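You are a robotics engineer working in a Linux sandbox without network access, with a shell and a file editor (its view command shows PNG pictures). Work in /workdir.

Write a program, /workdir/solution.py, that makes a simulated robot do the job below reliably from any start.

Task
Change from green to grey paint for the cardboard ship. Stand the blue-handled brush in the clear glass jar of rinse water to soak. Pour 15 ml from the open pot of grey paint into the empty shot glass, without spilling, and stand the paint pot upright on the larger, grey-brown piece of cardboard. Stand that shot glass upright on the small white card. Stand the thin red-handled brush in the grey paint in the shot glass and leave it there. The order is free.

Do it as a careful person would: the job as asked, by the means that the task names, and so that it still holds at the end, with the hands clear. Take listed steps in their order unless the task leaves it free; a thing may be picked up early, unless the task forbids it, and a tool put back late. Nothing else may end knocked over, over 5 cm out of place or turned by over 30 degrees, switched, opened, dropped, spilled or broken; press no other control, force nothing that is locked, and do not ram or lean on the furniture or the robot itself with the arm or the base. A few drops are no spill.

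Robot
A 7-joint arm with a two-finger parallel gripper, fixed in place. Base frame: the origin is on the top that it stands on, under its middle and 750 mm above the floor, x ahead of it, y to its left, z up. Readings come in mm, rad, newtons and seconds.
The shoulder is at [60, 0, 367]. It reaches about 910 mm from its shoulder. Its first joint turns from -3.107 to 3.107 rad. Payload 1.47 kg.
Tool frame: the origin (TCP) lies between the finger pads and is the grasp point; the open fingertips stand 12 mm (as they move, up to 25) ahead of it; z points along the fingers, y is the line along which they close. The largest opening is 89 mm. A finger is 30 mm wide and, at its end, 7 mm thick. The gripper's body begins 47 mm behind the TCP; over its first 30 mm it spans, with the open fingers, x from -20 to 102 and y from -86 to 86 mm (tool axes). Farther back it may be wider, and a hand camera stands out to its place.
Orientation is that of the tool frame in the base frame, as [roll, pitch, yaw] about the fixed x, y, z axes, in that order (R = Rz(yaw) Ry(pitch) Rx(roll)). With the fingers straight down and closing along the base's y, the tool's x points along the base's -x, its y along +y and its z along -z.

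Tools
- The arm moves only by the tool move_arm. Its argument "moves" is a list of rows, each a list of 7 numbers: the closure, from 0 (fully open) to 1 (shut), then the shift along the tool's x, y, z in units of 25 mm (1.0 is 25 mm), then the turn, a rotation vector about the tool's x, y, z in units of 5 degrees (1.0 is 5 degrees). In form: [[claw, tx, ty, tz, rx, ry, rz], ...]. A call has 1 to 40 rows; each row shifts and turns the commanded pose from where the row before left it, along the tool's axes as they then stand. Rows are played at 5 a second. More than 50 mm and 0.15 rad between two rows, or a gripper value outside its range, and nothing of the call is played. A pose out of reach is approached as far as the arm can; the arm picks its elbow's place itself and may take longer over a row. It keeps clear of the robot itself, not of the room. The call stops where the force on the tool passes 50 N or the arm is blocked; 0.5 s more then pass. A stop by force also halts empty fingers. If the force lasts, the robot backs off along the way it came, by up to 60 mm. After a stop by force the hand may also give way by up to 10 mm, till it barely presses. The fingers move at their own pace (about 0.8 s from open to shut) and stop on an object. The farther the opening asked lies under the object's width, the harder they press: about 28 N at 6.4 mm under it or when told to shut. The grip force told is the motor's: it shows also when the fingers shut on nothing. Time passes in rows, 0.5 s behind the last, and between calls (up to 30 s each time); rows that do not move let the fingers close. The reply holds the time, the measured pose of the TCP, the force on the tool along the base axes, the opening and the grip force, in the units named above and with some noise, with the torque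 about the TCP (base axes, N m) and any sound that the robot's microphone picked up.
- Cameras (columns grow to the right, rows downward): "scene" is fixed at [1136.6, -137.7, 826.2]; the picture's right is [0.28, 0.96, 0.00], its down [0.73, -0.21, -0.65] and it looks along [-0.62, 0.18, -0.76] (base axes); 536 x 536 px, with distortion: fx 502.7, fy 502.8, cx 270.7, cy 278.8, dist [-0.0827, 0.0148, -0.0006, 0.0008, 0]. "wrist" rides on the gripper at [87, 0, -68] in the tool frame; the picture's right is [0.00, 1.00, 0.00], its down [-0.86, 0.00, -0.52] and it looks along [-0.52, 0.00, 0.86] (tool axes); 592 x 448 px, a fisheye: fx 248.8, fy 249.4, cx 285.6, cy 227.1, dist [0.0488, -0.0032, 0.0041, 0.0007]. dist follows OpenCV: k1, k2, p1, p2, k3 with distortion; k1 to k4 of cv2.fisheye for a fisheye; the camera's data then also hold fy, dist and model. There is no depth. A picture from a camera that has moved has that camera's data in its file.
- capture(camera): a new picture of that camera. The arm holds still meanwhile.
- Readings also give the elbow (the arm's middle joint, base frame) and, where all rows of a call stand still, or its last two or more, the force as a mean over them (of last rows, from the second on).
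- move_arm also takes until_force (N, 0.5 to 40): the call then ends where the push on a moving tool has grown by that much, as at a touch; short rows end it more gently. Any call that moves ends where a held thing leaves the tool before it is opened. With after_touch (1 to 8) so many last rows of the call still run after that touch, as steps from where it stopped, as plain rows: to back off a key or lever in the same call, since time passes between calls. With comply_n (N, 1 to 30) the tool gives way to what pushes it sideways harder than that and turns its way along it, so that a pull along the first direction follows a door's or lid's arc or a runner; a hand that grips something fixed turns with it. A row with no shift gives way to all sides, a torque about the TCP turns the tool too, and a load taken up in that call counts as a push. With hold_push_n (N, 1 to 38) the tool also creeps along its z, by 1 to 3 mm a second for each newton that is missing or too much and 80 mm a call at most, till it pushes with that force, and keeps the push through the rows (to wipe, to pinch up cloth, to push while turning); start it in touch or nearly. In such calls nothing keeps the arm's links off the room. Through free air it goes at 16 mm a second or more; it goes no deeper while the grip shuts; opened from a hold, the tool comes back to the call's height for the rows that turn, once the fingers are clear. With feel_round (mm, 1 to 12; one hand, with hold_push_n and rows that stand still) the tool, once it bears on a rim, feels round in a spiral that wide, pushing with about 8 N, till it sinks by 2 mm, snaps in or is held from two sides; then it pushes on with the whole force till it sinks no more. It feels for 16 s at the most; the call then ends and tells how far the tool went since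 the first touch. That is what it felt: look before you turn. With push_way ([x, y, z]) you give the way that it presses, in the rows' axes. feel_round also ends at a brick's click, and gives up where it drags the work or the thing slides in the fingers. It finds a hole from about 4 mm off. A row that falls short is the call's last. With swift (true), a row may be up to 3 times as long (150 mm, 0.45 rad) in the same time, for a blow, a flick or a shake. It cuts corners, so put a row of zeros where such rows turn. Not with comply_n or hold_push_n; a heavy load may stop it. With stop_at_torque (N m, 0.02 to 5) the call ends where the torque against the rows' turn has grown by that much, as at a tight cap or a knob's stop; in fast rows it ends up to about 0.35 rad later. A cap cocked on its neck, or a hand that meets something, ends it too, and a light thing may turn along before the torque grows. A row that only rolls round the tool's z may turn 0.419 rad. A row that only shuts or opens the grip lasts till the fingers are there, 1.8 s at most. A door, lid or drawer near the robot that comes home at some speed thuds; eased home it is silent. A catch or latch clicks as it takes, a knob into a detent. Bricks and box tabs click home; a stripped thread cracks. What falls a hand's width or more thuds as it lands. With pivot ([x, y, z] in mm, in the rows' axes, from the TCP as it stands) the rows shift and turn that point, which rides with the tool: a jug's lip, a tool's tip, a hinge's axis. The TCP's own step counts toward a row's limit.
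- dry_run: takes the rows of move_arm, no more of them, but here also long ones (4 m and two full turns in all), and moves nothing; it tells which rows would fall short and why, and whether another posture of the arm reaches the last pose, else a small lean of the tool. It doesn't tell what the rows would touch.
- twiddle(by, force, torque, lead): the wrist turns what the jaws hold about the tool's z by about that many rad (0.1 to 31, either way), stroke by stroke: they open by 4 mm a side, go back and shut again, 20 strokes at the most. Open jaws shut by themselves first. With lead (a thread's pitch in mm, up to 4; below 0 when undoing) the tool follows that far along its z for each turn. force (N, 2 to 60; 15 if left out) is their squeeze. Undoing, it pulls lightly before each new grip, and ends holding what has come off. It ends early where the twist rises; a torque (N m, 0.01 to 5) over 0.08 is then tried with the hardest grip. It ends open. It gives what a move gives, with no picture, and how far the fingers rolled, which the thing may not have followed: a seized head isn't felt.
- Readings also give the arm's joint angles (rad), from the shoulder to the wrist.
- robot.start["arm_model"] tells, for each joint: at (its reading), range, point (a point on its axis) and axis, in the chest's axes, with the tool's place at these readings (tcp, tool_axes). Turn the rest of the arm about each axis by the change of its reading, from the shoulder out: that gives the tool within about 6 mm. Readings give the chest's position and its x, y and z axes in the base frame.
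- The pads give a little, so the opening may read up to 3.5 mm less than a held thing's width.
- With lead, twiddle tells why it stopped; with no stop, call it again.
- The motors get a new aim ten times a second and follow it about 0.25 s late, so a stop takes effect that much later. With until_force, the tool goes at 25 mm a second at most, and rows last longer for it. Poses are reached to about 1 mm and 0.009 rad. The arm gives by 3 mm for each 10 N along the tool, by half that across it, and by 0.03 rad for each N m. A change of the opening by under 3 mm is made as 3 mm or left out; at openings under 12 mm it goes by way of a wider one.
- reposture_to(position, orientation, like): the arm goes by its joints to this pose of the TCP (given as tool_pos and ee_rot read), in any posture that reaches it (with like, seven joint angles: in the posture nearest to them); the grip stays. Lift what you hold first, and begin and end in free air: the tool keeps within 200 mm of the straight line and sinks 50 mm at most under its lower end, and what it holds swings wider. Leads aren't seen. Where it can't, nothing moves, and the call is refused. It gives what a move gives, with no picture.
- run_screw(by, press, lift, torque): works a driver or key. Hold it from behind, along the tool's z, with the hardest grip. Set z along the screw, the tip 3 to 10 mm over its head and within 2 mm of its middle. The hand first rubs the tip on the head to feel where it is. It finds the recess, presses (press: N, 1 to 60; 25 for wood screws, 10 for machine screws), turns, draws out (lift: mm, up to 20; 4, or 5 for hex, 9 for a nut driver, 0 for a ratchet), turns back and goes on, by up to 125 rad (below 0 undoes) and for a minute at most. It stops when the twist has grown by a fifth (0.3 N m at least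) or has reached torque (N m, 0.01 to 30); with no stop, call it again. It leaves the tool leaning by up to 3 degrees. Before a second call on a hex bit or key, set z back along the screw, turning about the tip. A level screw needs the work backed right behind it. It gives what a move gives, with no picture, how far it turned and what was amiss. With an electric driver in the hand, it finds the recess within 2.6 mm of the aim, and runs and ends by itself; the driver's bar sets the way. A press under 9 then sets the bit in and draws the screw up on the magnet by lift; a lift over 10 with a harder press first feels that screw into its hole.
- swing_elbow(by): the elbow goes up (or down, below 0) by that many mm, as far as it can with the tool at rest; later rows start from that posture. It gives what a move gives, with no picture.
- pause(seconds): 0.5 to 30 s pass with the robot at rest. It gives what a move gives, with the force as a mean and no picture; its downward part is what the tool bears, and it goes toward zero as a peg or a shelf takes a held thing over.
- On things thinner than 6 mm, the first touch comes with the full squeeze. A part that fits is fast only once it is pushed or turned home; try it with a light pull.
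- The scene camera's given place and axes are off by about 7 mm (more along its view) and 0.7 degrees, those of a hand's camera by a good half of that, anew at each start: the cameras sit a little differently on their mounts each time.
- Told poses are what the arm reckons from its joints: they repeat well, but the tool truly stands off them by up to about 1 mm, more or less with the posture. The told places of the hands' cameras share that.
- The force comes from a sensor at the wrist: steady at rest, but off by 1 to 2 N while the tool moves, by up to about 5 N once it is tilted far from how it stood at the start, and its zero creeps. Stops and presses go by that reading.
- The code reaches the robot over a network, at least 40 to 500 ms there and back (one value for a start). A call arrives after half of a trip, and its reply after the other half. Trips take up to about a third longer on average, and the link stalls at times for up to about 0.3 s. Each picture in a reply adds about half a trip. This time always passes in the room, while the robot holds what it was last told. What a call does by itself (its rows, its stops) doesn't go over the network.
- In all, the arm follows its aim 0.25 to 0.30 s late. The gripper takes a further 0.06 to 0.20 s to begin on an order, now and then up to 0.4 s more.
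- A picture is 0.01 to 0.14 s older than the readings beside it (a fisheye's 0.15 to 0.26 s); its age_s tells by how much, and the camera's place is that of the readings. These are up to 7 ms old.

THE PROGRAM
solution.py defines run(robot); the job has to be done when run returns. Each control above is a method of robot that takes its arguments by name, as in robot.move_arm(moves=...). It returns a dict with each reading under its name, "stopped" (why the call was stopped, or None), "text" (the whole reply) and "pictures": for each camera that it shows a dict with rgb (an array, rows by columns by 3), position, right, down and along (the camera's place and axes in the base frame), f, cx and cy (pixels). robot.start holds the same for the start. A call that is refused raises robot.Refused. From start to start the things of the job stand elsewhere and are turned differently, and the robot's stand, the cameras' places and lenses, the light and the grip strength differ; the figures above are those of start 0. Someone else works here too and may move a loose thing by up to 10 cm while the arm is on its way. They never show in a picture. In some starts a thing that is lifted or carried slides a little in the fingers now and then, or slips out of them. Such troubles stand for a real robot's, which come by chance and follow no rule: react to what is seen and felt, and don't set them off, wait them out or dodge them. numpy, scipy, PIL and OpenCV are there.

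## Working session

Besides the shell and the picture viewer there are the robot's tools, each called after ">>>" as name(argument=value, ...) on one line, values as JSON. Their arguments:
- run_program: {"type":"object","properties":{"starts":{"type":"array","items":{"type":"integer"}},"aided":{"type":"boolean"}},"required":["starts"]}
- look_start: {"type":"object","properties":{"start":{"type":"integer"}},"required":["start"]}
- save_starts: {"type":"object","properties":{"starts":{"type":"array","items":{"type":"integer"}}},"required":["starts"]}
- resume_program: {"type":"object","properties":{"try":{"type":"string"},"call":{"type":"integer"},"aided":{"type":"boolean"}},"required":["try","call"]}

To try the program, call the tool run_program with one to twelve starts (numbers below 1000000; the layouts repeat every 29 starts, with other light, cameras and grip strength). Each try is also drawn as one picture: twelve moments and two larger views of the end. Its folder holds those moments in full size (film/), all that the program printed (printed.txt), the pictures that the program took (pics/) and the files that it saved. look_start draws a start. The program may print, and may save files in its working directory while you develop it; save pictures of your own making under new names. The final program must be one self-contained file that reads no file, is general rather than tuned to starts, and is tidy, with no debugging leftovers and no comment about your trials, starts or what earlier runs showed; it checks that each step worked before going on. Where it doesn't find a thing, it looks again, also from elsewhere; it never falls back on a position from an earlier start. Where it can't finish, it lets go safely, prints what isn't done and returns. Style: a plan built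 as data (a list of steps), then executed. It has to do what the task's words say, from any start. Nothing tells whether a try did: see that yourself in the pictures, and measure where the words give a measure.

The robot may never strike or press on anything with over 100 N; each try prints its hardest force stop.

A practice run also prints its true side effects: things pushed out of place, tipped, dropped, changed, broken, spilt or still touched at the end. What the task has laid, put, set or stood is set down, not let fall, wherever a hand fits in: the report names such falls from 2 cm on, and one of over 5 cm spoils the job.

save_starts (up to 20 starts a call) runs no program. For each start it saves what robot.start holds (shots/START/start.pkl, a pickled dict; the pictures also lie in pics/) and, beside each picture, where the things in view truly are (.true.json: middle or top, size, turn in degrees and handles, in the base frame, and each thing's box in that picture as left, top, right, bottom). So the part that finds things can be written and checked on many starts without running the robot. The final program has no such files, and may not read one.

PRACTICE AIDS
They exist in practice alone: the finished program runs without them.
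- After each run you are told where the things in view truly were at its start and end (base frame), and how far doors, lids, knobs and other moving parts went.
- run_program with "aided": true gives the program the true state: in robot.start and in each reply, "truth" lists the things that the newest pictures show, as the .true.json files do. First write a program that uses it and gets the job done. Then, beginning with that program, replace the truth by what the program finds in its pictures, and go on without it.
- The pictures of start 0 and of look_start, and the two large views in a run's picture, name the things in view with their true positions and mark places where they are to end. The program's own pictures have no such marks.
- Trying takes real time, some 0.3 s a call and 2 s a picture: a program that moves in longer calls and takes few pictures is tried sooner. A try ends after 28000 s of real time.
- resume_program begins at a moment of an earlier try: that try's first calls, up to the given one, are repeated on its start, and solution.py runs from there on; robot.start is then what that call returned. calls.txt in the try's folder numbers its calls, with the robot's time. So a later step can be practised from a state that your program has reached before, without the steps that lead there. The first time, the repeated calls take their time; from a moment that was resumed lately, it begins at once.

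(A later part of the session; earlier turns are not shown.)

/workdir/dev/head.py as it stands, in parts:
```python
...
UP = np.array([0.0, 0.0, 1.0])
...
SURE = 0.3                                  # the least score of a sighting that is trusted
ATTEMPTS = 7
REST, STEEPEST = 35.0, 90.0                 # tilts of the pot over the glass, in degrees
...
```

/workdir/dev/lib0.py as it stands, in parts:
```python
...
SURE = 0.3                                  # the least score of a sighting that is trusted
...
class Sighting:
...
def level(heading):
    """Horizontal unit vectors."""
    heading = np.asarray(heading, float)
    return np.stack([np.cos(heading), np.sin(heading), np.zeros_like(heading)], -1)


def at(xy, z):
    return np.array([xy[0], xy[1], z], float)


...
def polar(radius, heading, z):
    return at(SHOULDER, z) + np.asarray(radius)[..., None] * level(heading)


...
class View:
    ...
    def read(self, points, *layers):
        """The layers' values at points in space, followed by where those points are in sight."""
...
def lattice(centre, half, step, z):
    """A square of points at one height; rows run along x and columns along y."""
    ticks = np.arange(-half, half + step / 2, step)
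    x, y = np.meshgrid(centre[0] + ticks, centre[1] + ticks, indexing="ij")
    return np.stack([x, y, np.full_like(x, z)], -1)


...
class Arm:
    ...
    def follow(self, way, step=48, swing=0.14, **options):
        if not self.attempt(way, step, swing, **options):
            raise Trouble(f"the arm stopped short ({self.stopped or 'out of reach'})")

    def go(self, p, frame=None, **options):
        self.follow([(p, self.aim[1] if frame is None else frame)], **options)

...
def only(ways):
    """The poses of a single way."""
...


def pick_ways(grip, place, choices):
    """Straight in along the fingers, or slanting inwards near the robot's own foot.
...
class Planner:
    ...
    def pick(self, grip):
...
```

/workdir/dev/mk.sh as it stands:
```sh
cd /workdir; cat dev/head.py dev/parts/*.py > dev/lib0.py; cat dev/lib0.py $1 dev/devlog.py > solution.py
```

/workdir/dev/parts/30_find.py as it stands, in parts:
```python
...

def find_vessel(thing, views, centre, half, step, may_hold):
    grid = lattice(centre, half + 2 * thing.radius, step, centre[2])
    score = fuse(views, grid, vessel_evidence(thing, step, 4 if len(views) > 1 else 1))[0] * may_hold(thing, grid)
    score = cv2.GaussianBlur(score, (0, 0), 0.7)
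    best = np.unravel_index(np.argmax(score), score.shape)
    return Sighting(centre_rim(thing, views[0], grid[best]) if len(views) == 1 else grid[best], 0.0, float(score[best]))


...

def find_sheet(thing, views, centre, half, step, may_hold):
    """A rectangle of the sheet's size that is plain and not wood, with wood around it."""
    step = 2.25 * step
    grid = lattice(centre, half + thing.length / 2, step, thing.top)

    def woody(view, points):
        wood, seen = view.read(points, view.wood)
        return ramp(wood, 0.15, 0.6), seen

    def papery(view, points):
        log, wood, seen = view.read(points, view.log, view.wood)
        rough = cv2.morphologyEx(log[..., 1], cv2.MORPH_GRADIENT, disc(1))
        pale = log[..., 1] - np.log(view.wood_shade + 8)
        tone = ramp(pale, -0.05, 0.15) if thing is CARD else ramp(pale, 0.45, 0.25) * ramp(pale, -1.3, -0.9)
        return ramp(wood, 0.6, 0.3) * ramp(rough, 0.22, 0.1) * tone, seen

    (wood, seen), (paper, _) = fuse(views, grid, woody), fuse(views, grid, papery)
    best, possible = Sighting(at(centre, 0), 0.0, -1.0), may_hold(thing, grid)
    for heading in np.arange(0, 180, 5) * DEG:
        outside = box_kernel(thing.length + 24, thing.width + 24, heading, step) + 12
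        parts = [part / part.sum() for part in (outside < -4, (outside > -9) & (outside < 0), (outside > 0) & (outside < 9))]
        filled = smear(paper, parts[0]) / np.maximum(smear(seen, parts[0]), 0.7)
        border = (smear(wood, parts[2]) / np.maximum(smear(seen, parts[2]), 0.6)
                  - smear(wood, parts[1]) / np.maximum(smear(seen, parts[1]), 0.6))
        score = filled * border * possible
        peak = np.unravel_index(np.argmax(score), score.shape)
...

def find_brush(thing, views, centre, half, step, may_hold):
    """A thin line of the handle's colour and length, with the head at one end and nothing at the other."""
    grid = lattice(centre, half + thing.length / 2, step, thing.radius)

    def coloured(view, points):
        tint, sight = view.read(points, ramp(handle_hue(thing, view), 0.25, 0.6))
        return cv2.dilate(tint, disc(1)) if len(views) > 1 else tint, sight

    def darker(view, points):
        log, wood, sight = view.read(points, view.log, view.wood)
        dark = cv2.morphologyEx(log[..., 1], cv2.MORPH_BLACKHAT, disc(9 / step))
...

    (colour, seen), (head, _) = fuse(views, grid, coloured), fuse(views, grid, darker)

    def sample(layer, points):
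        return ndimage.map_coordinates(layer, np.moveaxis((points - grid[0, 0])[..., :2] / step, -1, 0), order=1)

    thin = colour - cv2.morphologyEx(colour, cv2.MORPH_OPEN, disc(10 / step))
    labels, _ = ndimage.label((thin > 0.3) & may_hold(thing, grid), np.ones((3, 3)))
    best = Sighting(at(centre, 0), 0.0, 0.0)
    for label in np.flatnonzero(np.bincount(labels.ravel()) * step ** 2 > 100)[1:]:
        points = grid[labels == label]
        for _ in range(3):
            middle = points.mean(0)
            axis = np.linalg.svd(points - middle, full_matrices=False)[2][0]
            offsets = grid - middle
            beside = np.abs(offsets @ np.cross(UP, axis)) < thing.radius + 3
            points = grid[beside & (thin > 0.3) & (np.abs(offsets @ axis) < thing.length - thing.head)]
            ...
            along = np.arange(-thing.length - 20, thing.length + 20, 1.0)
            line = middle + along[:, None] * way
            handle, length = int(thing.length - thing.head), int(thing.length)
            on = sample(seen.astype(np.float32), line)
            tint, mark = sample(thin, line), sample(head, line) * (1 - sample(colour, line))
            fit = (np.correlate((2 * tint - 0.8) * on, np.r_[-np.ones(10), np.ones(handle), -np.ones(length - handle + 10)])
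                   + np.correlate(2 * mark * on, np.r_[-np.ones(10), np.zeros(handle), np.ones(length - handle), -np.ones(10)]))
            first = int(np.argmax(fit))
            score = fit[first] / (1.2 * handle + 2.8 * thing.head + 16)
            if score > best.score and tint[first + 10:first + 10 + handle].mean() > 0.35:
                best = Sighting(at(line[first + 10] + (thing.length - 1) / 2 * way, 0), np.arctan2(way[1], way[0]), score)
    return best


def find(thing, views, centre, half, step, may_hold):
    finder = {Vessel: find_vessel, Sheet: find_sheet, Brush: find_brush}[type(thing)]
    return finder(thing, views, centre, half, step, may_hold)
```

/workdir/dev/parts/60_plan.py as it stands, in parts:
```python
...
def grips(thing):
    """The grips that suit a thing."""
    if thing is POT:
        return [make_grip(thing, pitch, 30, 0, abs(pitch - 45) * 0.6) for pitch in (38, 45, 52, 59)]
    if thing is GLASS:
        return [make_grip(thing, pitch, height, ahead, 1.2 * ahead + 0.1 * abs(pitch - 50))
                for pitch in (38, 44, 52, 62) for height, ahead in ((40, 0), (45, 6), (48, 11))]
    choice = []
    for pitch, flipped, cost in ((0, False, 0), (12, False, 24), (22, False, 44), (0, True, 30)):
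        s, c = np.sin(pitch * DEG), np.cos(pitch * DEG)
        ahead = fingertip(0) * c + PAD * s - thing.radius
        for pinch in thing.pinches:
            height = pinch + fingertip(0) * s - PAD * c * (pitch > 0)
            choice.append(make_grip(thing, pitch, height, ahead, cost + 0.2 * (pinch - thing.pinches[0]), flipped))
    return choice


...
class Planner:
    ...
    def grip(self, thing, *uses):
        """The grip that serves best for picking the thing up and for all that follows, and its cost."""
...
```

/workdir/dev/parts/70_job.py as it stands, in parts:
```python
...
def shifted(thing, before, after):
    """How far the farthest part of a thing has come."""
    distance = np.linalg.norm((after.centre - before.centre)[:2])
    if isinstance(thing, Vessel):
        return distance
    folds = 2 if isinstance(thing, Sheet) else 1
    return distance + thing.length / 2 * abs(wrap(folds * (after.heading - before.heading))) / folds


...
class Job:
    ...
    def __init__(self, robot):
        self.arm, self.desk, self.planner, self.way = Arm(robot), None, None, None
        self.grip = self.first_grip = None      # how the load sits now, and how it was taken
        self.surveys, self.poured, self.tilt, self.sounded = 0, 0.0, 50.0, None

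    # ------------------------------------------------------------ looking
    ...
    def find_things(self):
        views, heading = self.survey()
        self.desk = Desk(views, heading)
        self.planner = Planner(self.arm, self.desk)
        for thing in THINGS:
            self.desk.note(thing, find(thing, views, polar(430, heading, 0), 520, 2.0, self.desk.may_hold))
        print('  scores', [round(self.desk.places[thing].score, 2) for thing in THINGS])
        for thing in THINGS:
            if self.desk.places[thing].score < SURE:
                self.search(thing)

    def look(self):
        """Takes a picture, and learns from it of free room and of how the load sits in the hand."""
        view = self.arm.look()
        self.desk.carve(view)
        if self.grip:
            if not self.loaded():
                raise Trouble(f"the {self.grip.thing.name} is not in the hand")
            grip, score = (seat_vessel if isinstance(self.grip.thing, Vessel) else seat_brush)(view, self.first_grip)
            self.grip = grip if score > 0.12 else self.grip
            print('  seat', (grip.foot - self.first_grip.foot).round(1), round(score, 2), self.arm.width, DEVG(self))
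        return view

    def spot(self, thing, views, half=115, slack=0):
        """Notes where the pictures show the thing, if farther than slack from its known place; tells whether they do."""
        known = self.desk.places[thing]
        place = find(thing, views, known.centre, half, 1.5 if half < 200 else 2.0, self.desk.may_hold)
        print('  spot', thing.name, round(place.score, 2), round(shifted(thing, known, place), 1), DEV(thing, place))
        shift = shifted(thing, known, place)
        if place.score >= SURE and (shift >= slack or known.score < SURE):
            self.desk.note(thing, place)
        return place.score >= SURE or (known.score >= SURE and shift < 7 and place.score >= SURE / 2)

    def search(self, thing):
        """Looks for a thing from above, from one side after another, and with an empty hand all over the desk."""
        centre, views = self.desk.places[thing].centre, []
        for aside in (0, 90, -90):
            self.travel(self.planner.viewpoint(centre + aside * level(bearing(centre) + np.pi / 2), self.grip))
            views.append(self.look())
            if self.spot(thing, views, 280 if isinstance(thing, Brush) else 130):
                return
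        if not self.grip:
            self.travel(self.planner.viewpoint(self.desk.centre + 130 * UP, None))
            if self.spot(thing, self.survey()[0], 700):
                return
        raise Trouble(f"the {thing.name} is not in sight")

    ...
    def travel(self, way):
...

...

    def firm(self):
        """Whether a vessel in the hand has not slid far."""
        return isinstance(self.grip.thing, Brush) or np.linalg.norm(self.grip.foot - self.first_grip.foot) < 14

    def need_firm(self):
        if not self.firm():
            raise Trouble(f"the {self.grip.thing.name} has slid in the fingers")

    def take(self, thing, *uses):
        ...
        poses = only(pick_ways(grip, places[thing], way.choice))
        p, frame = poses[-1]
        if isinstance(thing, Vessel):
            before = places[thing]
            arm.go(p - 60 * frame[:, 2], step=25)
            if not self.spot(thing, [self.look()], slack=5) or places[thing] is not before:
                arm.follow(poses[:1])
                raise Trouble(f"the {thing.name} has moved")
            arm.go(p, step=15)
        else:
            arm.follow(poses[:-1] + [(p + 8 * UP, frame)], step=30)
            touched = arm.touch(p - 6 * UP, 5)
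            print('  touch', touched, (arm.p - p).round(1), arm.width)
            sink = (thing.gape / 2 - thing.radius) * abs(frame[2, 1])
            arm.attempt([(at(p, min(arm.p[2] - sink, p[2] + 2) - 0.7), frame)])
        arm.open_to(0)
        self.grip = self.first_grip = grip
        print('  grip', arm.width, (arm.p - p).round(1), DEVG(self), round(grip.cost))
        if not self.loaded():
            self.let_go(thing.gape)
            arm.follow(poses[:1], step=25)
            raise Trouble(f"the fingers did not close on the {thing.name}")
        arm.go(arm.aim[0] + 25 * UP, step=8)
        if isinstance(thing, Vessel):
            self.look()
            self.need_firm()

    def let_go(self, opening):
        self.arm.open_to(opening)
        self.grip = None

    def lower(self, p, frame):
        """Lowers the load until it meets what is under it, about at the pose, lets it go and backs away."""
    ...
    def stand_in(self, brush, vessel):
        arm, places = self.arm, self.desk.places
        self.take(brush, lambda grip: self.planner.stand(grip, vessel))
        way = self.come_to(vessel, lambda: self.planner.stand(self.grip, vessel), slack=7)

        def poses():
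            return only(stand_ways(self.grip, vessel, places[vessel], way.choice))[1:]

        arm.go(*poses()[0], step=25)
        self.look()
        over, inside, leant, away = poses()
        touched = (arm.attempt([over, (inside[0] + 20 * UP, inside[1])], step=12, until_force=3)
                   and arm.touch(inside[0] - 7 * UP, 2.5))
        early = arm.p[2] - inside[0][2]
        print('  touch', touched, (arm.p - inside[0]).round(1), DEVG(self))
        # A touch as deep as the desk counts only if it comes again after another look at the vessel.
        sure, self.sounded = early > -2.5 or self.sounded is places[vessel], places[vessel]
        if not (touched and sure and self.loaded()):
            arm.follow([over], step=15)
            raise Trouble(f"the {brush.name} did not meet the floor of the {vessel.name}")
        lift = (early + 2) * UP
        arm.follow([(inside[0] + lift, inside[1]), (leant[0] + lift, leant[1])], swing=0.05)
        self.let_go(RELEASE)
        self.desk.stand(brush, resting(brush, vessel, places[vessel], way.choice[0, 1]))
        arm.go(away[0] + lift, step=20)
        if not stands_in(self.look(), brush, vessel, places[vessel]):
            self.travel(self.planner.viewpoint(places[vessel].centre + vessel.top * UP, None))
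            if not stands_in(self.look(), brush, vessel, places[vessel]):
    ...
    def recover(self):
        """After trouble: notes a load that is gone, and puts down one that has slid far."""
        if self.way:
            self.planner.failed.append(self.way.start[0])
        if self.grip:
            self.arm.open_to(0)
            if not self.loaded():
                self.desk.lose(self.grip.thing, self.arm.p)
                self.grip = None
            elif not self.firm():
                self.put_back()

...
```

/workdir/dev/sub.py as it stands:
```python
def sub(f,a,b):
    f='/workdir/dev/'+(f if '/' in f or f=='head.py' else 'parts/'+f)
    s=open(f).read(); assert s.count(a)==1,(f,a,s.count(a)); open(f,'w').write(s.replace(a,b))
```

```bash
cd /workdir/dev; python - <<'E'
from sub import sub
sub('60_plan.py','cost + 0.2 * (pinch - thing.pinches[0]), flipped','cost + 0.016 * (pinch - thing.pinches[0]) ** 2, flipped')
# heading prior
s=open('parts/30_find.py').read()
s=s.replace('def find_vessel(thing, views, centre, half, step, may_hold):\n    grid = lattice(centre, half + 2 * thing.radius, step, centre[2])','def find_vessel(thing, views, known, half, step, may_hold):\n    grid = lattice(known.centre, half + 2 * thing.radius, step, known.centre[2])')
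s=s.replace('def find_sheet(thing, views, centre, half','def find_sheet(thing, views, known, half').replace('lattice(centre, half + thing.length / 2, step, thing.top)','lattice(known.centre, half + thing.length / 2, step, thing.top)').replace('Sighting(at(centre, 0), 0.0, -1.0)','Sighting(known.centre, 0.0, -1.0)')
s=s.replace('def find_brush(thing, views, centre, half','def find_brush(thing, views, known, half').replace('lattice(centre, half + thing.length / 2, step, thing.radius)','lattice(known.centre, half + thing.length / 2, step, thing.radius)').replace('Sighting(at(centre, 0), 0.0, 0.0)','Sighting(known.centre, 0.0, 0.0)')
s=s.replace('''            score = fit[first] / (1.2 * handle + 2.8 * thing.head + 16)
''','''            reversed_ = known.score >= SURE and way @ level(known.heading) < 0
            score = fit[first] / (1.2 * handle + 2.8 * thing.head + 16) - 0.35 * reversed_
''')
s=s.replace('def find(thing, views, centre, half, step, may_hold):\n','def find(thing, views, known, half, step, may_hold):\n    """The best sighting of the thing within half of where it is known or thought to be."""\n').replace('finder(thing, views, centre, half','finder(thing, views, known, half')
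open('parts/30_find.py','w').write(s)
sub('70_job.py','find(thing, views, polar(430, heading, 0), 520','find(thing, views, Sighting(polar(430, heading, 0), 0.0, 0.0), 520')
sub('70_job.py','find(thing, views, known.centre, half,','find(thing, views, known, half,')
sub('70_job.py','''            self.grip = grip if score > 0.12 else self.grip
''','''            self.grip = grip if score > 0.1 else self.grip
            self.firm = score > 0.1 and np.linalg.norm(grip.foot - self.first_grip.foot) < 15
''')
sub('70_job.py','''    def firm(self):
        """Whether a vessel in the hand has not slid far."""
        return isinstance(self.grip.thing, Brush) or np.linalg.norm(self.grip.foot - self.first_grip.foot) < 14

    def need_firm(self):
        if not self.firm():
''','''    def need_firm(self):
        if not self.firm:
''')
sub('70_job.py','''        self.grip = self.first_grip = None      # how the load sits now, and how it was taken
''','''        self.grip = self.first_grip = None      # how the load sits now, and how it was taken
        self.firm = True                        # whether it was last seen near where it was taken
''')
sub('70_job.py','''        self.grip = self.first_grip = grip
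''','''        self.grip, self.first_grip, self.firm = grip, grip, True
''')
sub('70_job.py','''        if isinstance(thing, Vessel):
            self.look()
            self.need_firm()
''','''        self.look()
        self.need_firm()
''')
sub('70_job.py','''        arm.go(*poses()[0], step=25)
        self.look()
''','''        self.need_firm()
        arm.go(*poses()[0], step=25)
        self.look()
        self.need_firm()
''')
sub('70_job.py','''            arm.follow([over], step=15)
''','''            self.firm = False
            arm.follow([over], step=15)
''')
sub('70_job.py','elif not self.firm():','elif not self.firm:')
E
grep -n "def put_back" -A10 parts/70_job.py; grep -n "def lower" -A14 parts/70_job.py
```

```text
179:    def put_back(self):
180-        """Returns the load to where it was taken from."""
181-        way = self.planner.pick(self.grip)
182-        self.travel(way)
183-        p, frame = only(pick_ways(self.grip, self.desk.places[self.grip.thing], way.choice))[-1]
184-        self.arm.go(p + 60 * UP, step=25)
185-        self.lower(p, frame)
186-
187-    # ------------------------------------------------------------ the steps of the plan
188-
189-    def ready_glass(self):
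155:    def lower(self, p, frame):
156-        """Lowers the load until it meets what is under it, about at the pose, lets it go and backs away."""
157-        arm, grip = self.arm, self.grip
158-        arm.go(p + 18 * UP, frame, step=20)
159-        touched = arm.touch(p - 15 * UP, 3)
160-        print('  touch', touched, (arm.p - p).round(1), DEVG(self))
161-        if not touched or not self.loaded():
162-            raise Trouble(f"the {grip.thing.name} did not come to rest")
163-        if isinstance(grip.thing, Vessel):
164-            self.desk.note(grip.thing, Sighting(arm.p + arm.frame @ grip.foot, 0.0, 1.0))
165-        self.let_go(grip.thing.gape)
166-        arm.go(arm.p - 120 * frame[:, 2], step=25)
167-
168-    def set_down(self, spot, way):
169-        """Stands the vessel in the hand on a spot, from the start of a way there, and sees where it stands."""
```

```bash
cd /workdir/dev; python - <<'E'
from sub import sub
sub('70_job.py','''        way = self.planner.pick(self.grip)
        self.travel(way)
        p, frame = only(pick_ways(self.grip, self.desk.places[self.grip.thing], way.choice))[-1]
        self.arm.go(p + 60 * UP, step=25)
        self.lower(p, frame)
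''','''        thing = self.grip.thing
        grip = self.grip if isinstance(thing, Vessel) else self.first_grip
        way = self.planner.pick(grip)
        self.travel(way)
        p, frame = only(pick_ways(grip, self.desk.places[thing], way.choice))[-1]
        self.arm.go(p + 60 * UP, step=25)
        self.lower(p, frame)
''')
sub('70_job.py','''            arm.go(p, step=15)
''','''            arm.go(p, step=15, until_force=8)
''')
sub('70_job.py','''            arm.follow(poses[:-1] + [(p + 8 * UP, frame)], step=30)
''','''            arm.follow(poses[:-1] + [(p + 8 * UP, frame)], step=30, until_force=8)
''')
sub('head.py','ATTEMPTS = 7','ATTEMPTS = 8')
E
sh mk.sh
```

```text
(no output)
```

>>> run_program(starts=[8,26,17,19,21,23,25,27], aided=true)

```text
start 8: the program ran to its end; ended at 380 s after 184 calls; force stops 0; side effects: none; picture: runs/022_start8/film.png
truly, at the start (base frame, mm): flat paint brush middle [537.0, -110.0, 4.0], turned -7.0 degrees; rinse jar middle [311.0, -420.0, 43.0], turned -163.0 degrees; grey paint pot middle [237.0, -9.0, 25.0], turned 21.0 degrees; empty shot glass middle [556.0, 39.0, 25.0], turned -132.0 degrees; cardboard test panel middle [393.0, 109.0, 1.0], turned 32.0 degrees; white name card middle [806.0, 105.0, 1.0], turned 142.0 degrees; round paint brush middle [184.0, -137.0, 3.0], turned 167.0 degrees; red flag middle [662.0, -234.0, 188.0], turned 174.0 degrees; green paint bottle cap middle [215.0, -410.0, 100.0], turned 180.0 degrees; green paint bottle middle [215.0, -410.0, 52.0], turned 180.0 degrees; red paint pot cap middle [135.0, -210.0, 48.0], turned 180.0 degrees; red paint pot middle [135.0, -210.0, 25.0], turned 180.0 degrees; sponge middle [450.0, -500.0, 16.0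]; grey paint pot cap middle [150.0, -320.0, 6.0], turned 180.0 degrees; cardboard ship middle [684.0, -235.0, 93.0], turned 174.0 degrees
truly, at the end (base frame, mm): flat paint brush middle [326.0, -454.0, 115.0], turned 124.0 degrees; rinse jar middle [311.0, -420.0, 43.0], turned -163.0 degrees; grey paint pot middle [390.0, 109.0, 27.0], turned -35.0 degrees; empty shot glass middle [809.0, 107.0, 26.0], turned -153.0 degrees; cardboard test panel middle [393.0, 109.0, 1.0], turned 32.0 degrees; white name card middle [806.0, 105.0, 1.0], turned 142.0 degrees; round paint brush middle [849.0, 113.0, 88.0], turned -170.0 degrees; red flag middle [662.0, -234.0, 188.0], turned 174.0 degrees; shot glass of paint middle [724.0, -129.0, 25.0], turned 180.0 degrees
truly, parts that move: gun turret turns from 0 (shut) to 70 (open) degrees: 45 at the start, 45 to 45 on the way, 45 at the end; dryer switch slides from 0 (shut) to 22 (open) mm: -0 at the start, -0 to -0 on the way, -0 at the end
the red brush has slid in the fingers | the fingers did not close on the red brush | Done, with about 15.5 ml of paint in the shot glass.
cpu 117 calls 184 pics 46

start 26: the program ran to its end; ended at 436 s after 221 calls; force stops 6, the hardest at 65 N; side effects: spilled 6 ml or g; spare glass was dropped, not set down; something was spilt; picture: runs/022_start26/film.png
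truly, at the start (base frame, mm): flat paint brush middle [397.0, 286.0, 4.0], turned -130.0 degrees; rinse jar middle [474.0, -74.0, 43.0], turned -51.0 degrees; grey paint pot middle [392.0, 494.0, 25.0], turned -81.0 degrees; empty shot glass middle [552.0, 586.0, 25.0], turned -15.0 degrees; cardboard test panel middle [224.0, 392.0, 1.0], turned 60.0 degrees; white name card middle [501.0, 672.0, 1.0], turned 79.0 degrees; round paint brush middle [257.0, 81.0, 3.0], turned 69.0 degrees; red flag middle [634.0, 303.0, 188.0], turned -140.0 degrees; green paint bottle cap middle [442.0, -138.0, 100.0], turned -135.0 degrees; red paint pot cap middle [244.0, -53.0, 48.0], turned -135.0 degrees; green paint bottle middle [442.0, -138.0, 52.0], turned -135.0 degrees; cardboard ship middle [650.0, 318.0, 93.0], turned -140.0 degrees; red paint pot middle [244.0, -53.0, 25.0], turned -135.0 degrees; sponge middle [672.0, -35.0, 16.0]; grey paint pot cap middle [332.0, -120.0, 6.0], turned -135.0 degrees; gun turret middle [707.0, 379.0, 99.0], turned to 45.0 degrees (shut 0.0, open 70.0)
truly, at the end (base frame, mm): flat paint brush middle [397.0, 286.0, 4.0], turned -130.0 degrees; rinse jar middle [474.0, -74.0, 43.0], turned -51.0 degrees; grey paint pot middle [400.0, 498.0, 25.0], turned -91.0 degrees; empty shot glass middle [299.0, -566.0, 25.0], turned 148.0 degrees; cardboard test panel middle [224.0, 392.0, 1.0], turned 60.0 degrees; white name card middle [501.0, 672.0, 1.0], turned 79.0 degrees; round paint brush middle [257.0, 81.0, 3.0], turned 69.0 degrees; red flag middle [634.0, 303.0, 188.0], turned -140.0 degrees
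truly, parts that move: gun turret turns from 0 (shut) to 70 (open) degrees: 45 at the start, 45 to 45 on the way, 45 at the end; dryer switch slides from 0 (shut) to 22 (open) mm: -0 at the start, -0 to -0 on the way, -0 at the end; glue gun switch slides from 0 (shut) to 12 (open) mm: 0 at the start, 0 to 0 on the way, 0 at the end; glue gun trigger slides from 0 (shut) to 11 (open) mm: -0 at the start, -0 to -0 on the way, -0 at the end
the shot glass has moved | the shot glass is not where the hand expects it | the shot glass is not where the hand expects it | the shot glass is not where the hand expects it | the shot glass is not where the hand expects it | the arm was stopped (the force on the tool passed its limit at 50 N (the readings are from after the stop); the commanded pose is now the measured one) | the arm was stopped (the force on the tool passed its limit at 54 N (the readings are from after the stop); the commanded pose is now the measured one) | the arm was stopped (the force on the tool passed its limit at 58 N (the readings are from after the stop); the commanded pose is now the measured one) | the arm was stopped (the force on the tool passed its limit at 65 N (the readings are from after the stop); the commanded pose is now the measured one) | the arm was stopped (the force on the tool passed its limit at 50 N (the readings are from after the stop); the commanded pose is now the measured one) | the arm was stopped (the force on the tool passed its limit at 50 N (the readings are from after the stop); the commanded pose is now the measured one) | NOT DONE: pour 15 ml of grey paint into the shot glass | NOT DONE: stand the paint pot on the cardboard | NOT DONE: stand the shot glass on the white card | NOT DONE: stand the blue brush in the rinse jar |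 NOT DONE: stand the red brush in the shot glass | NOT DONE: take the hand away
cpu 103 calls 219 pics 46

start 17: the program ran to its end; ended at 333 s after 141 calls; force stops 0; side effects: none; picture: runs/022_start17/film.png
truly, at the start (base frame, mm): flat paint brush middle [647.0, -63.0, 4.0], turned -168.0 degrees; rinse jar middle [573.0, -414.0, 43.0], turned 76.0 degrees; grey paint pot middle [575.0, 20.0, 25.0], turned -23.0 degrees; empty shot glass middle [604.0, 119.0, 25.0], turned 94.0 degrees; cardboard test panel middle [362.0, 75.0, 1.0], turned -79.0 degrees; white name card middle [891.0, -9.0, 1.0], turned 78.0 degrees; round paint brush middle [490.0, -44.0, 3.0], turned -85.0 degrees
truly, at the end (base frame, mm): flat paint brush middle [602.0, -438.0, 112.0], turned 141.0 degrees; rinse jar middle [573.0, -414.0, 43.0], turned 76.0 degrees; grey paint pot middle [363.0, 74.0, 27.0], turned 13.0 degrees; empty shot glass middle [892.0, -12.0, 26.0], turned 53.0 degrees; cardboard test panel middle [362.0, 75.0, 1.0], turned -79.0 degrees; white name card middle [891.0, -9.0, 1.0], turned 78.0 degrees; round paint brush middle [932.0, -12.0, 87.0], turned 179.0 degrees; red paint pot cap middle [285.0, -210.0, 48.0], turned 180.0 degrees; red paint pot middle [285.0, -210.0, 25.0], turned 180.0 degrees
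truly, parts that move: dryer switch slides from 0 (shut) to 22 (open) mm: -0 at the start, -0 to -0 on the way, -0 at the end; gun turret turns from 0 (shut) to 70 (open) degrees: 45 at the start, 45 to 45 on the way, 45 at the end
Done, with about 14.9 ml of paint in the shot glass.
cpu 105 calls 140 pics 41

start 19: the program ran to its end; ended at 352 s after 158 calls; force stops 0; side effects: none; picture: runs/022_start19/film.png
truly, at the start (base frame, mm): flat paint brush middle [634.0, 66.0, 4.0], turned -87.0 degrees; rinse jar middle [348.0, -150.0, 43.0], turned 87.0 degrees; grey paint pot middle [237.0, 109.0, 25.0], turned 43.0 degrees; empty shot glass middle [749.0, 70.0, 25.0], turned -97.0 degrees; cardboard test panel middle [467.0, -18.0, 1.0], turned 113.0 degrees; white name card middle [898.0, 125.0, 1.0], turned 9.0 degrees; round paint brush middle [331.0, -346.0, 3.0], turned 30.0 degrees
truly, at the end (base frame, mm): flat paint brush middle [383.0, -138.0, 114.0], turned -163.0 degrees; rinse jar middle [348.0, -150.0, 43.0], turned 87.0 degrees; grey paint pot middle [465.0, -21.0, 27.0], turned -28.0 degrees; empty shot glass middle [882.0, 123.0, 26.0], turned -50.0 degrees; cardboard test panel middle [467.0, -18.0, 1.0], turned 113.0 degrees; white name card middle [898.0, 125.0, 1.0], turned 9.0 degrees; round paint brush middle [891.0, 81.0, 88.0], turned 102.0 degrees; red flag middle [662.0, -234.0, 188.0], turned 174.0 degrees; shot glass of paint middle [724.0, -129.0, 25.0], turned 180.0 degrees
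truly, parts that move: dryer switch slides from 0 (shut) to 22 (open) mm: -0 at the start, -0 to -0 on the way, -0 at the end; gun turret turns from 0 (shut) to 70 (open) degrees: 45 at the start, 45 to 45 on the way, 45 at the end
Done, with about 14.5 ml of paint in the shot glass.
cpu 123 calls 158 pics 44

start 21: the program ran to its end; ended at 327 s after 141 calls; force stops 0; side effects: none; picture: runs/022_start21/film.png
truly, at the start (base frame, mm): flat paint brush middle [544.0, 86.0, 4.0], turned 0.0 degrees; rinse jar middle [463.0, -268.0, 43.0], turned -8.0 degrees; grey paint pot middle [585.0, -20.0, 25.0], turned -112.0 degrees; empty shot glass middle [453.0, 35.0, 25.0], turned -101.0 degrees; cardboard test panel middle [279.0, 36.0, 1.0], turned -174.0 degrees; white name card middle [867.0, -8.0, 1.0], turned -98.0 degrees; round paint brush middle [311.0, -170.0, 3.0], turned 73.0 degrees; green paint bottle cap middle [315.0, -410.0, 100.0], turned 180.0 degrees; red paint pot cap middle [235.0, -210.0, 48.0], turned 180.0 degrees; green paint bottle middle [315.0, -410.0, 52.0], turned 180.0 degrees; grey paint pot cap middle [250.0, -320.0, 6.0], turned -180.0 degrees; red paint pot middle [235.0, -210.0, 25.0], turned 180.0 degrees; brush pot middle [225.0, -530.0, 63.0], turned -180.0 degrees; hair dryer middle [77.0, -236.0, 28.0], turned 180.0 degrees; dryer switch middle [34.0, -215.0, 50.0], slid to -0.0 (shut 0.0, open 22.0); hair dryer mains plug middle [110.0, -638.0, 130.0], turned 180.0 degrees
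truly, at the end (base frame, mm): flat paint brush middle [494.0, -289.0, 112.0], turned 145.0 degrees; rinse jar middle [463.0, -268.0, 43.0], turned -8.0 degrees; grey paint pot middle [283.0, 32.0, 27.0], turned 115.0 degrees; empty shot glass middle [868.0, -8.0, 26.0], turned -46.0 degrees; cardboard test panel middle [279.0, 36.0, 1.0], turned -174.0 degrees; white name card middle [867.0, -8.0, 1.0], turned -98.0 degrees; round paint brush middle [908.0, -9.0, 87.0], turned 178.0 degrees; red flag middle [762.0, -234.0, 188.0], turned 174.0 degrees; red paint pot cap middle [235.0, -210.0, 48.0], turned 180.0 degrees
truly, parts that move: dryer switch slides from 0 (shut) to 22 (open) mm: -0 at the start, -0 to -0 on the way, -0 at the end; gun turret turns from 0 (shut) to 70 (open) degrees: 45 at the start, 45 to 45 on the way, 45 at the end
Done, with about 15.3 ml of paint in the shot glass.
cpu 105 calls 140 pics 41

start 23: the program ran to its end; ended at 410 s after 206 calls; force stops 0; side effects: none; picture: runs/022_start23/film.png
truly, at the start (base frame, mm): flat paint brush middle [676.0, -76.0, 4.0], turned -5.0 degrees; rinse jar middle [490.0, -185.0, 43.0], turned -122.0 degrees; grey paint pot middle [589.0, -11.0, 25.0], turned -164.0 degrees; empty shot glass middle [903.0, -72.0, 25.0], turned -37.0 degrees; cardboard test panel middle [278.0, 63.0, 1.0], turned 94.0 degrees; white name card middle [737.0, 131.0, 1.0], turned -78.0 degrees; round paint brush middle [325.0, -205.0, 3.0], turned 69.0 degrees
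truly, at the end (base frame, mm): flat paint brush middle [525.0, -199.0, 112.0], turned 156.0 degrees; rinse jar middle [490.0, -185.0, 43.0], turned -122.0 degrees; grey paint pot middle [279.0, 63.0, 27.0], turned 174.0 degrees; empty shot glass middle [735.0, 134.0, 26.0], turned -5.0 degrees; cardboard test panel middle [278.0, 63.0, 1.0], turned 94.0 degrees; white name card middle [737.0, 131.0, 1.0], turned -78.0 degrees; round paint brush middle [775.0, 142.0, 88.0], turned -168.0 degrees
truly, parts that move: dryer switch slides from 0 (shut) to 22 (open) mm: -0 at the start, -0 to -0 on the way, -0 at the end; gun turret turns from 0 (shut) to 70 (open) degrees: 45 at the start, 45 to 45 on the way, 45 at the end; top desk drawer slides from 0 (shut) to 360 (open) mm: 0 at the start, 0 to 0 on the way, 0 at the end
the blue brush did not meet the floor of the rinse jar | Done, with about 14.5 ml of paint in the shot glass.
cpu 125 calls 204 pics 49

start 25: the program ran to its end; ended at 378 s after 163 calls; force stops 0; side effects: none; picture: runs/022_start25/film.png
truly, at the start (base frame, mm): flat paint brush middle [492.0, 337.0, 4.0], turned 38.0 degrees; rinse jar middle [519.0, 133.0, 43.0], turned -40.0 degrees; grey paint pot middle [344.0, 458.0, 25.0], turned 125.0 degrees; empty shot glass middle [563.0, 639.0, 25.0], turned -178.0 degrees; cardboard test panel middle [250.0, 228.0, 1.0], turned 52.0 degrees; white name card middle [412.0, 391.0, 1.0], turned 41.0 degrees; round paint brush middle [202.0, 301.0, 3.0], turned -120.0 degrees; red flag middle [669.0, 338.0, 188.0], turned -140.0 degrees; shot glass of paint middle [638.0, 456.0, 25.0], turned -135.0 degrees; red paint pot cap middle [279.0, -18.0, 48.0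], turned -135.0 degrees; cardboard ship middle [685.0, 353.0, 93.0], turned -140.0 degrees
truly, at the end (base frame, mm): flat paint brush middle [555.0, 142.0, 112.0], turned -163.0 degrees; rinse jar middle [519.0, 133.0, 43.0], turned -40.0 degrees; grey paint pot middle [248.0, 224.0, 27.0], turned 153.0 degrees; empty shot glass middle [411.0, 392.0, 26.0], turned -156.0 degrees; cardboard test panel middle [250.0, 228.0, 1.0], turned 52.0 degrees; white name card middle [412.0, 391.0, 1.0], turned 41.0 degrees; round paint brush middle [451.0, 392.0, 87.0], turned -180.0 degrees; red flag middle [669.0, 338.0, 188.0], turned -140.0 degrees; red paint pot cap middle [279.0, -18.0, 48.0], turned -135.0 degrees
truly, parts that move: dryer switch slides from 0 (shut) to 22 (open) mm: -0 at the start, -0 to -0 on the way, -0 at the end; glue gun switch slides from 0 (shut) to 12 (open) mm: 0 at the start, 0 to 0 on the way, 0 at the end; hot glue stick in the gun slides from 0 (shut) to 46 (open) mm: 0 at the start, 0 to 0 on the way, 0 at the end; glue gun trigger slides from 0 (shut) to 11 (open) mm: -0 at the start, -0 to -0 on the way, -0 at the end; gun turret turns from 0 (shut) to 70 (open) degrees: 45 at the start, 45 to 45 on the way, 45 at the end
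Done, with about 16.6 ml of paint in the shot glass.
cpu 108 calls 163 pics 46

start 27: the program ran to its end; ended at 512 s after 236 calls; force stops 0; side effects: none; picture: runs/022_start27/film.png
truly, at the start (base frame, mm): flat paint brush middle [655.0, -65.0, 4.0], turned 1.0 degrees; rinse jar middle [423.0, -228.0, 43.0], turned -37.0 degrees; grey paint pot middle [343.0, 66.0, 25.0], turned -84.0 degrees; empty shot glass middle [490.0, -34.0, 25.0], turned 100.0 degrees; cardboard test panel middle [493.0, 114.0, 1.0], turned 15.0 degrees; white name card middle [884.0, 106.0, 1.0], turned -33.0 degrees; round paint brush middle [297.0, -67.0, 3.0], turned -115.0 degrees; red paint pot cap middle [235.0, -210.0, 48.0], turned 180.0 degrees; red flag middle [762.0, -234.0, 188.0], turned 174.0 degrees; red paint pot middle [235.0, -210.0, 25.0], turned 180.0 degrees; green paint bottle cap middle [315.0, -410.0, 100.0], turned 180.0 degrees; grey paint pot cap middle [250.0, -320.0, 6.0], turned 180.0 degrees; green paint bottle middle [315.0, -410.0, 52.0], turned 180.0 degrees; cardboard ship middle [784.0, -235.0, 93.0], turned 174.0 degrees
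truly, at the end (base frame, mm): flat paint brush middle [404.0, -260.0, 112.0], turned 59.0 degrees; rinse jar middle [423.0, -228.0, 43.0], turned -37.0 degrees; grey paint pot middle [493.0, 112.0, 27.0], turned 151.0 degrees; empty shot glass middle [886.0, 107.0, 26.0], turned 175.0 degrees; cardboard test panel middle [493.0, 114.0, 1.0], turned 15.0 degrees; white name card middle [884.0, 106.0, 1.0], turned -33.0 degrees; round paint brush middle [927.0, 111.0, 88.0], turned -173.0 degrees; red flag middle [762.0, -234.0, 188.0], turned 174.0 degrees; red paint pot cap middle [235.0, -210.0, 48.0], turned 180.0 degrees
truly, parts that move: dryer switch slides from 0 (shut) to 22 (open) mm: -0 at the start, -0 to -0 on the way, -0 at the end; gun turret turns from 0 (shut) to 70 (open) degrees: 45 at the start, 45 to 45 on the way, 45 at the end
the blue brush did not meet the floor of the rinse jar | the blue brush did not meet the floor of the rinse jar | the blue brush did not meet the floor of the rinse jar | Done, with about 15.1 ml of paint in the shot glass.
cpu 126 calls 235 pics 53
```

```bash
cd /workdir && ls && ls dev dev/parts && wc -l dev/parts/*.py && ls runs | tail -20
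```

```text
dev
pics
runs
shots
solution.py
start0
view
dev:
base0.py
cal.pkl
cam.py
data.py
deskdir.py
devlog.py
head.py
kin.py
lib0.py
mk.sh
mklib.sh
mont.py
parts
r_cal.py
r_dip.py
r_dry.py
r_near.py
r_survey.py
show.py
sub.py
survey_run.py
t9.py
t_cal.py
t_carve.py
t_crop.py
t_desk.py
t_find.py
t_fing.py
t_hand.py
t_near.py
t_nom.py
t_plan.py
t_reach.py
t_red.py
t_reg.py
t_seat.py
t_seatb.py
t_trace.py
t_unroll.py
t_vol.py
t_vol2.py
t_vol3.py
t_vol4.py
t_wood.py

dev/parts:
05_things.py
10_geometry.py
20_view.py
25_calib.py
30_find.py
35_level.py
40_arm.py
45_survey.py
50_desk.py
60_plan.py
62_seat.py
70_job.py
   50 dev/parts/05_things.py
   59 dev/parts/10_geometry.py
   69 dev/parts/20_view.py
   23 dev/parts/25_calib.py
  182 dev/parts/30_find.py
   28 dev/parts/35_level.py
  183 dev/parts/40_arm.py
   32 dev/parts/45_survey.py
  126 dev/parts/50_desk.py
  326 dev/parts/60_plan.py
   55 dev/parts/62_seat.py
  346 dev/parts/70_job.py
 1479 total
020_start1
020_start10
020_start18
020_start22
020_start24
020_start26
021_start10
021_start12
021_start24
021_start26
021_start3
021_start8
022_start17
022_start19
022_start21
022_start23
022_start25
022_start26
022_start27
022_start8
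```

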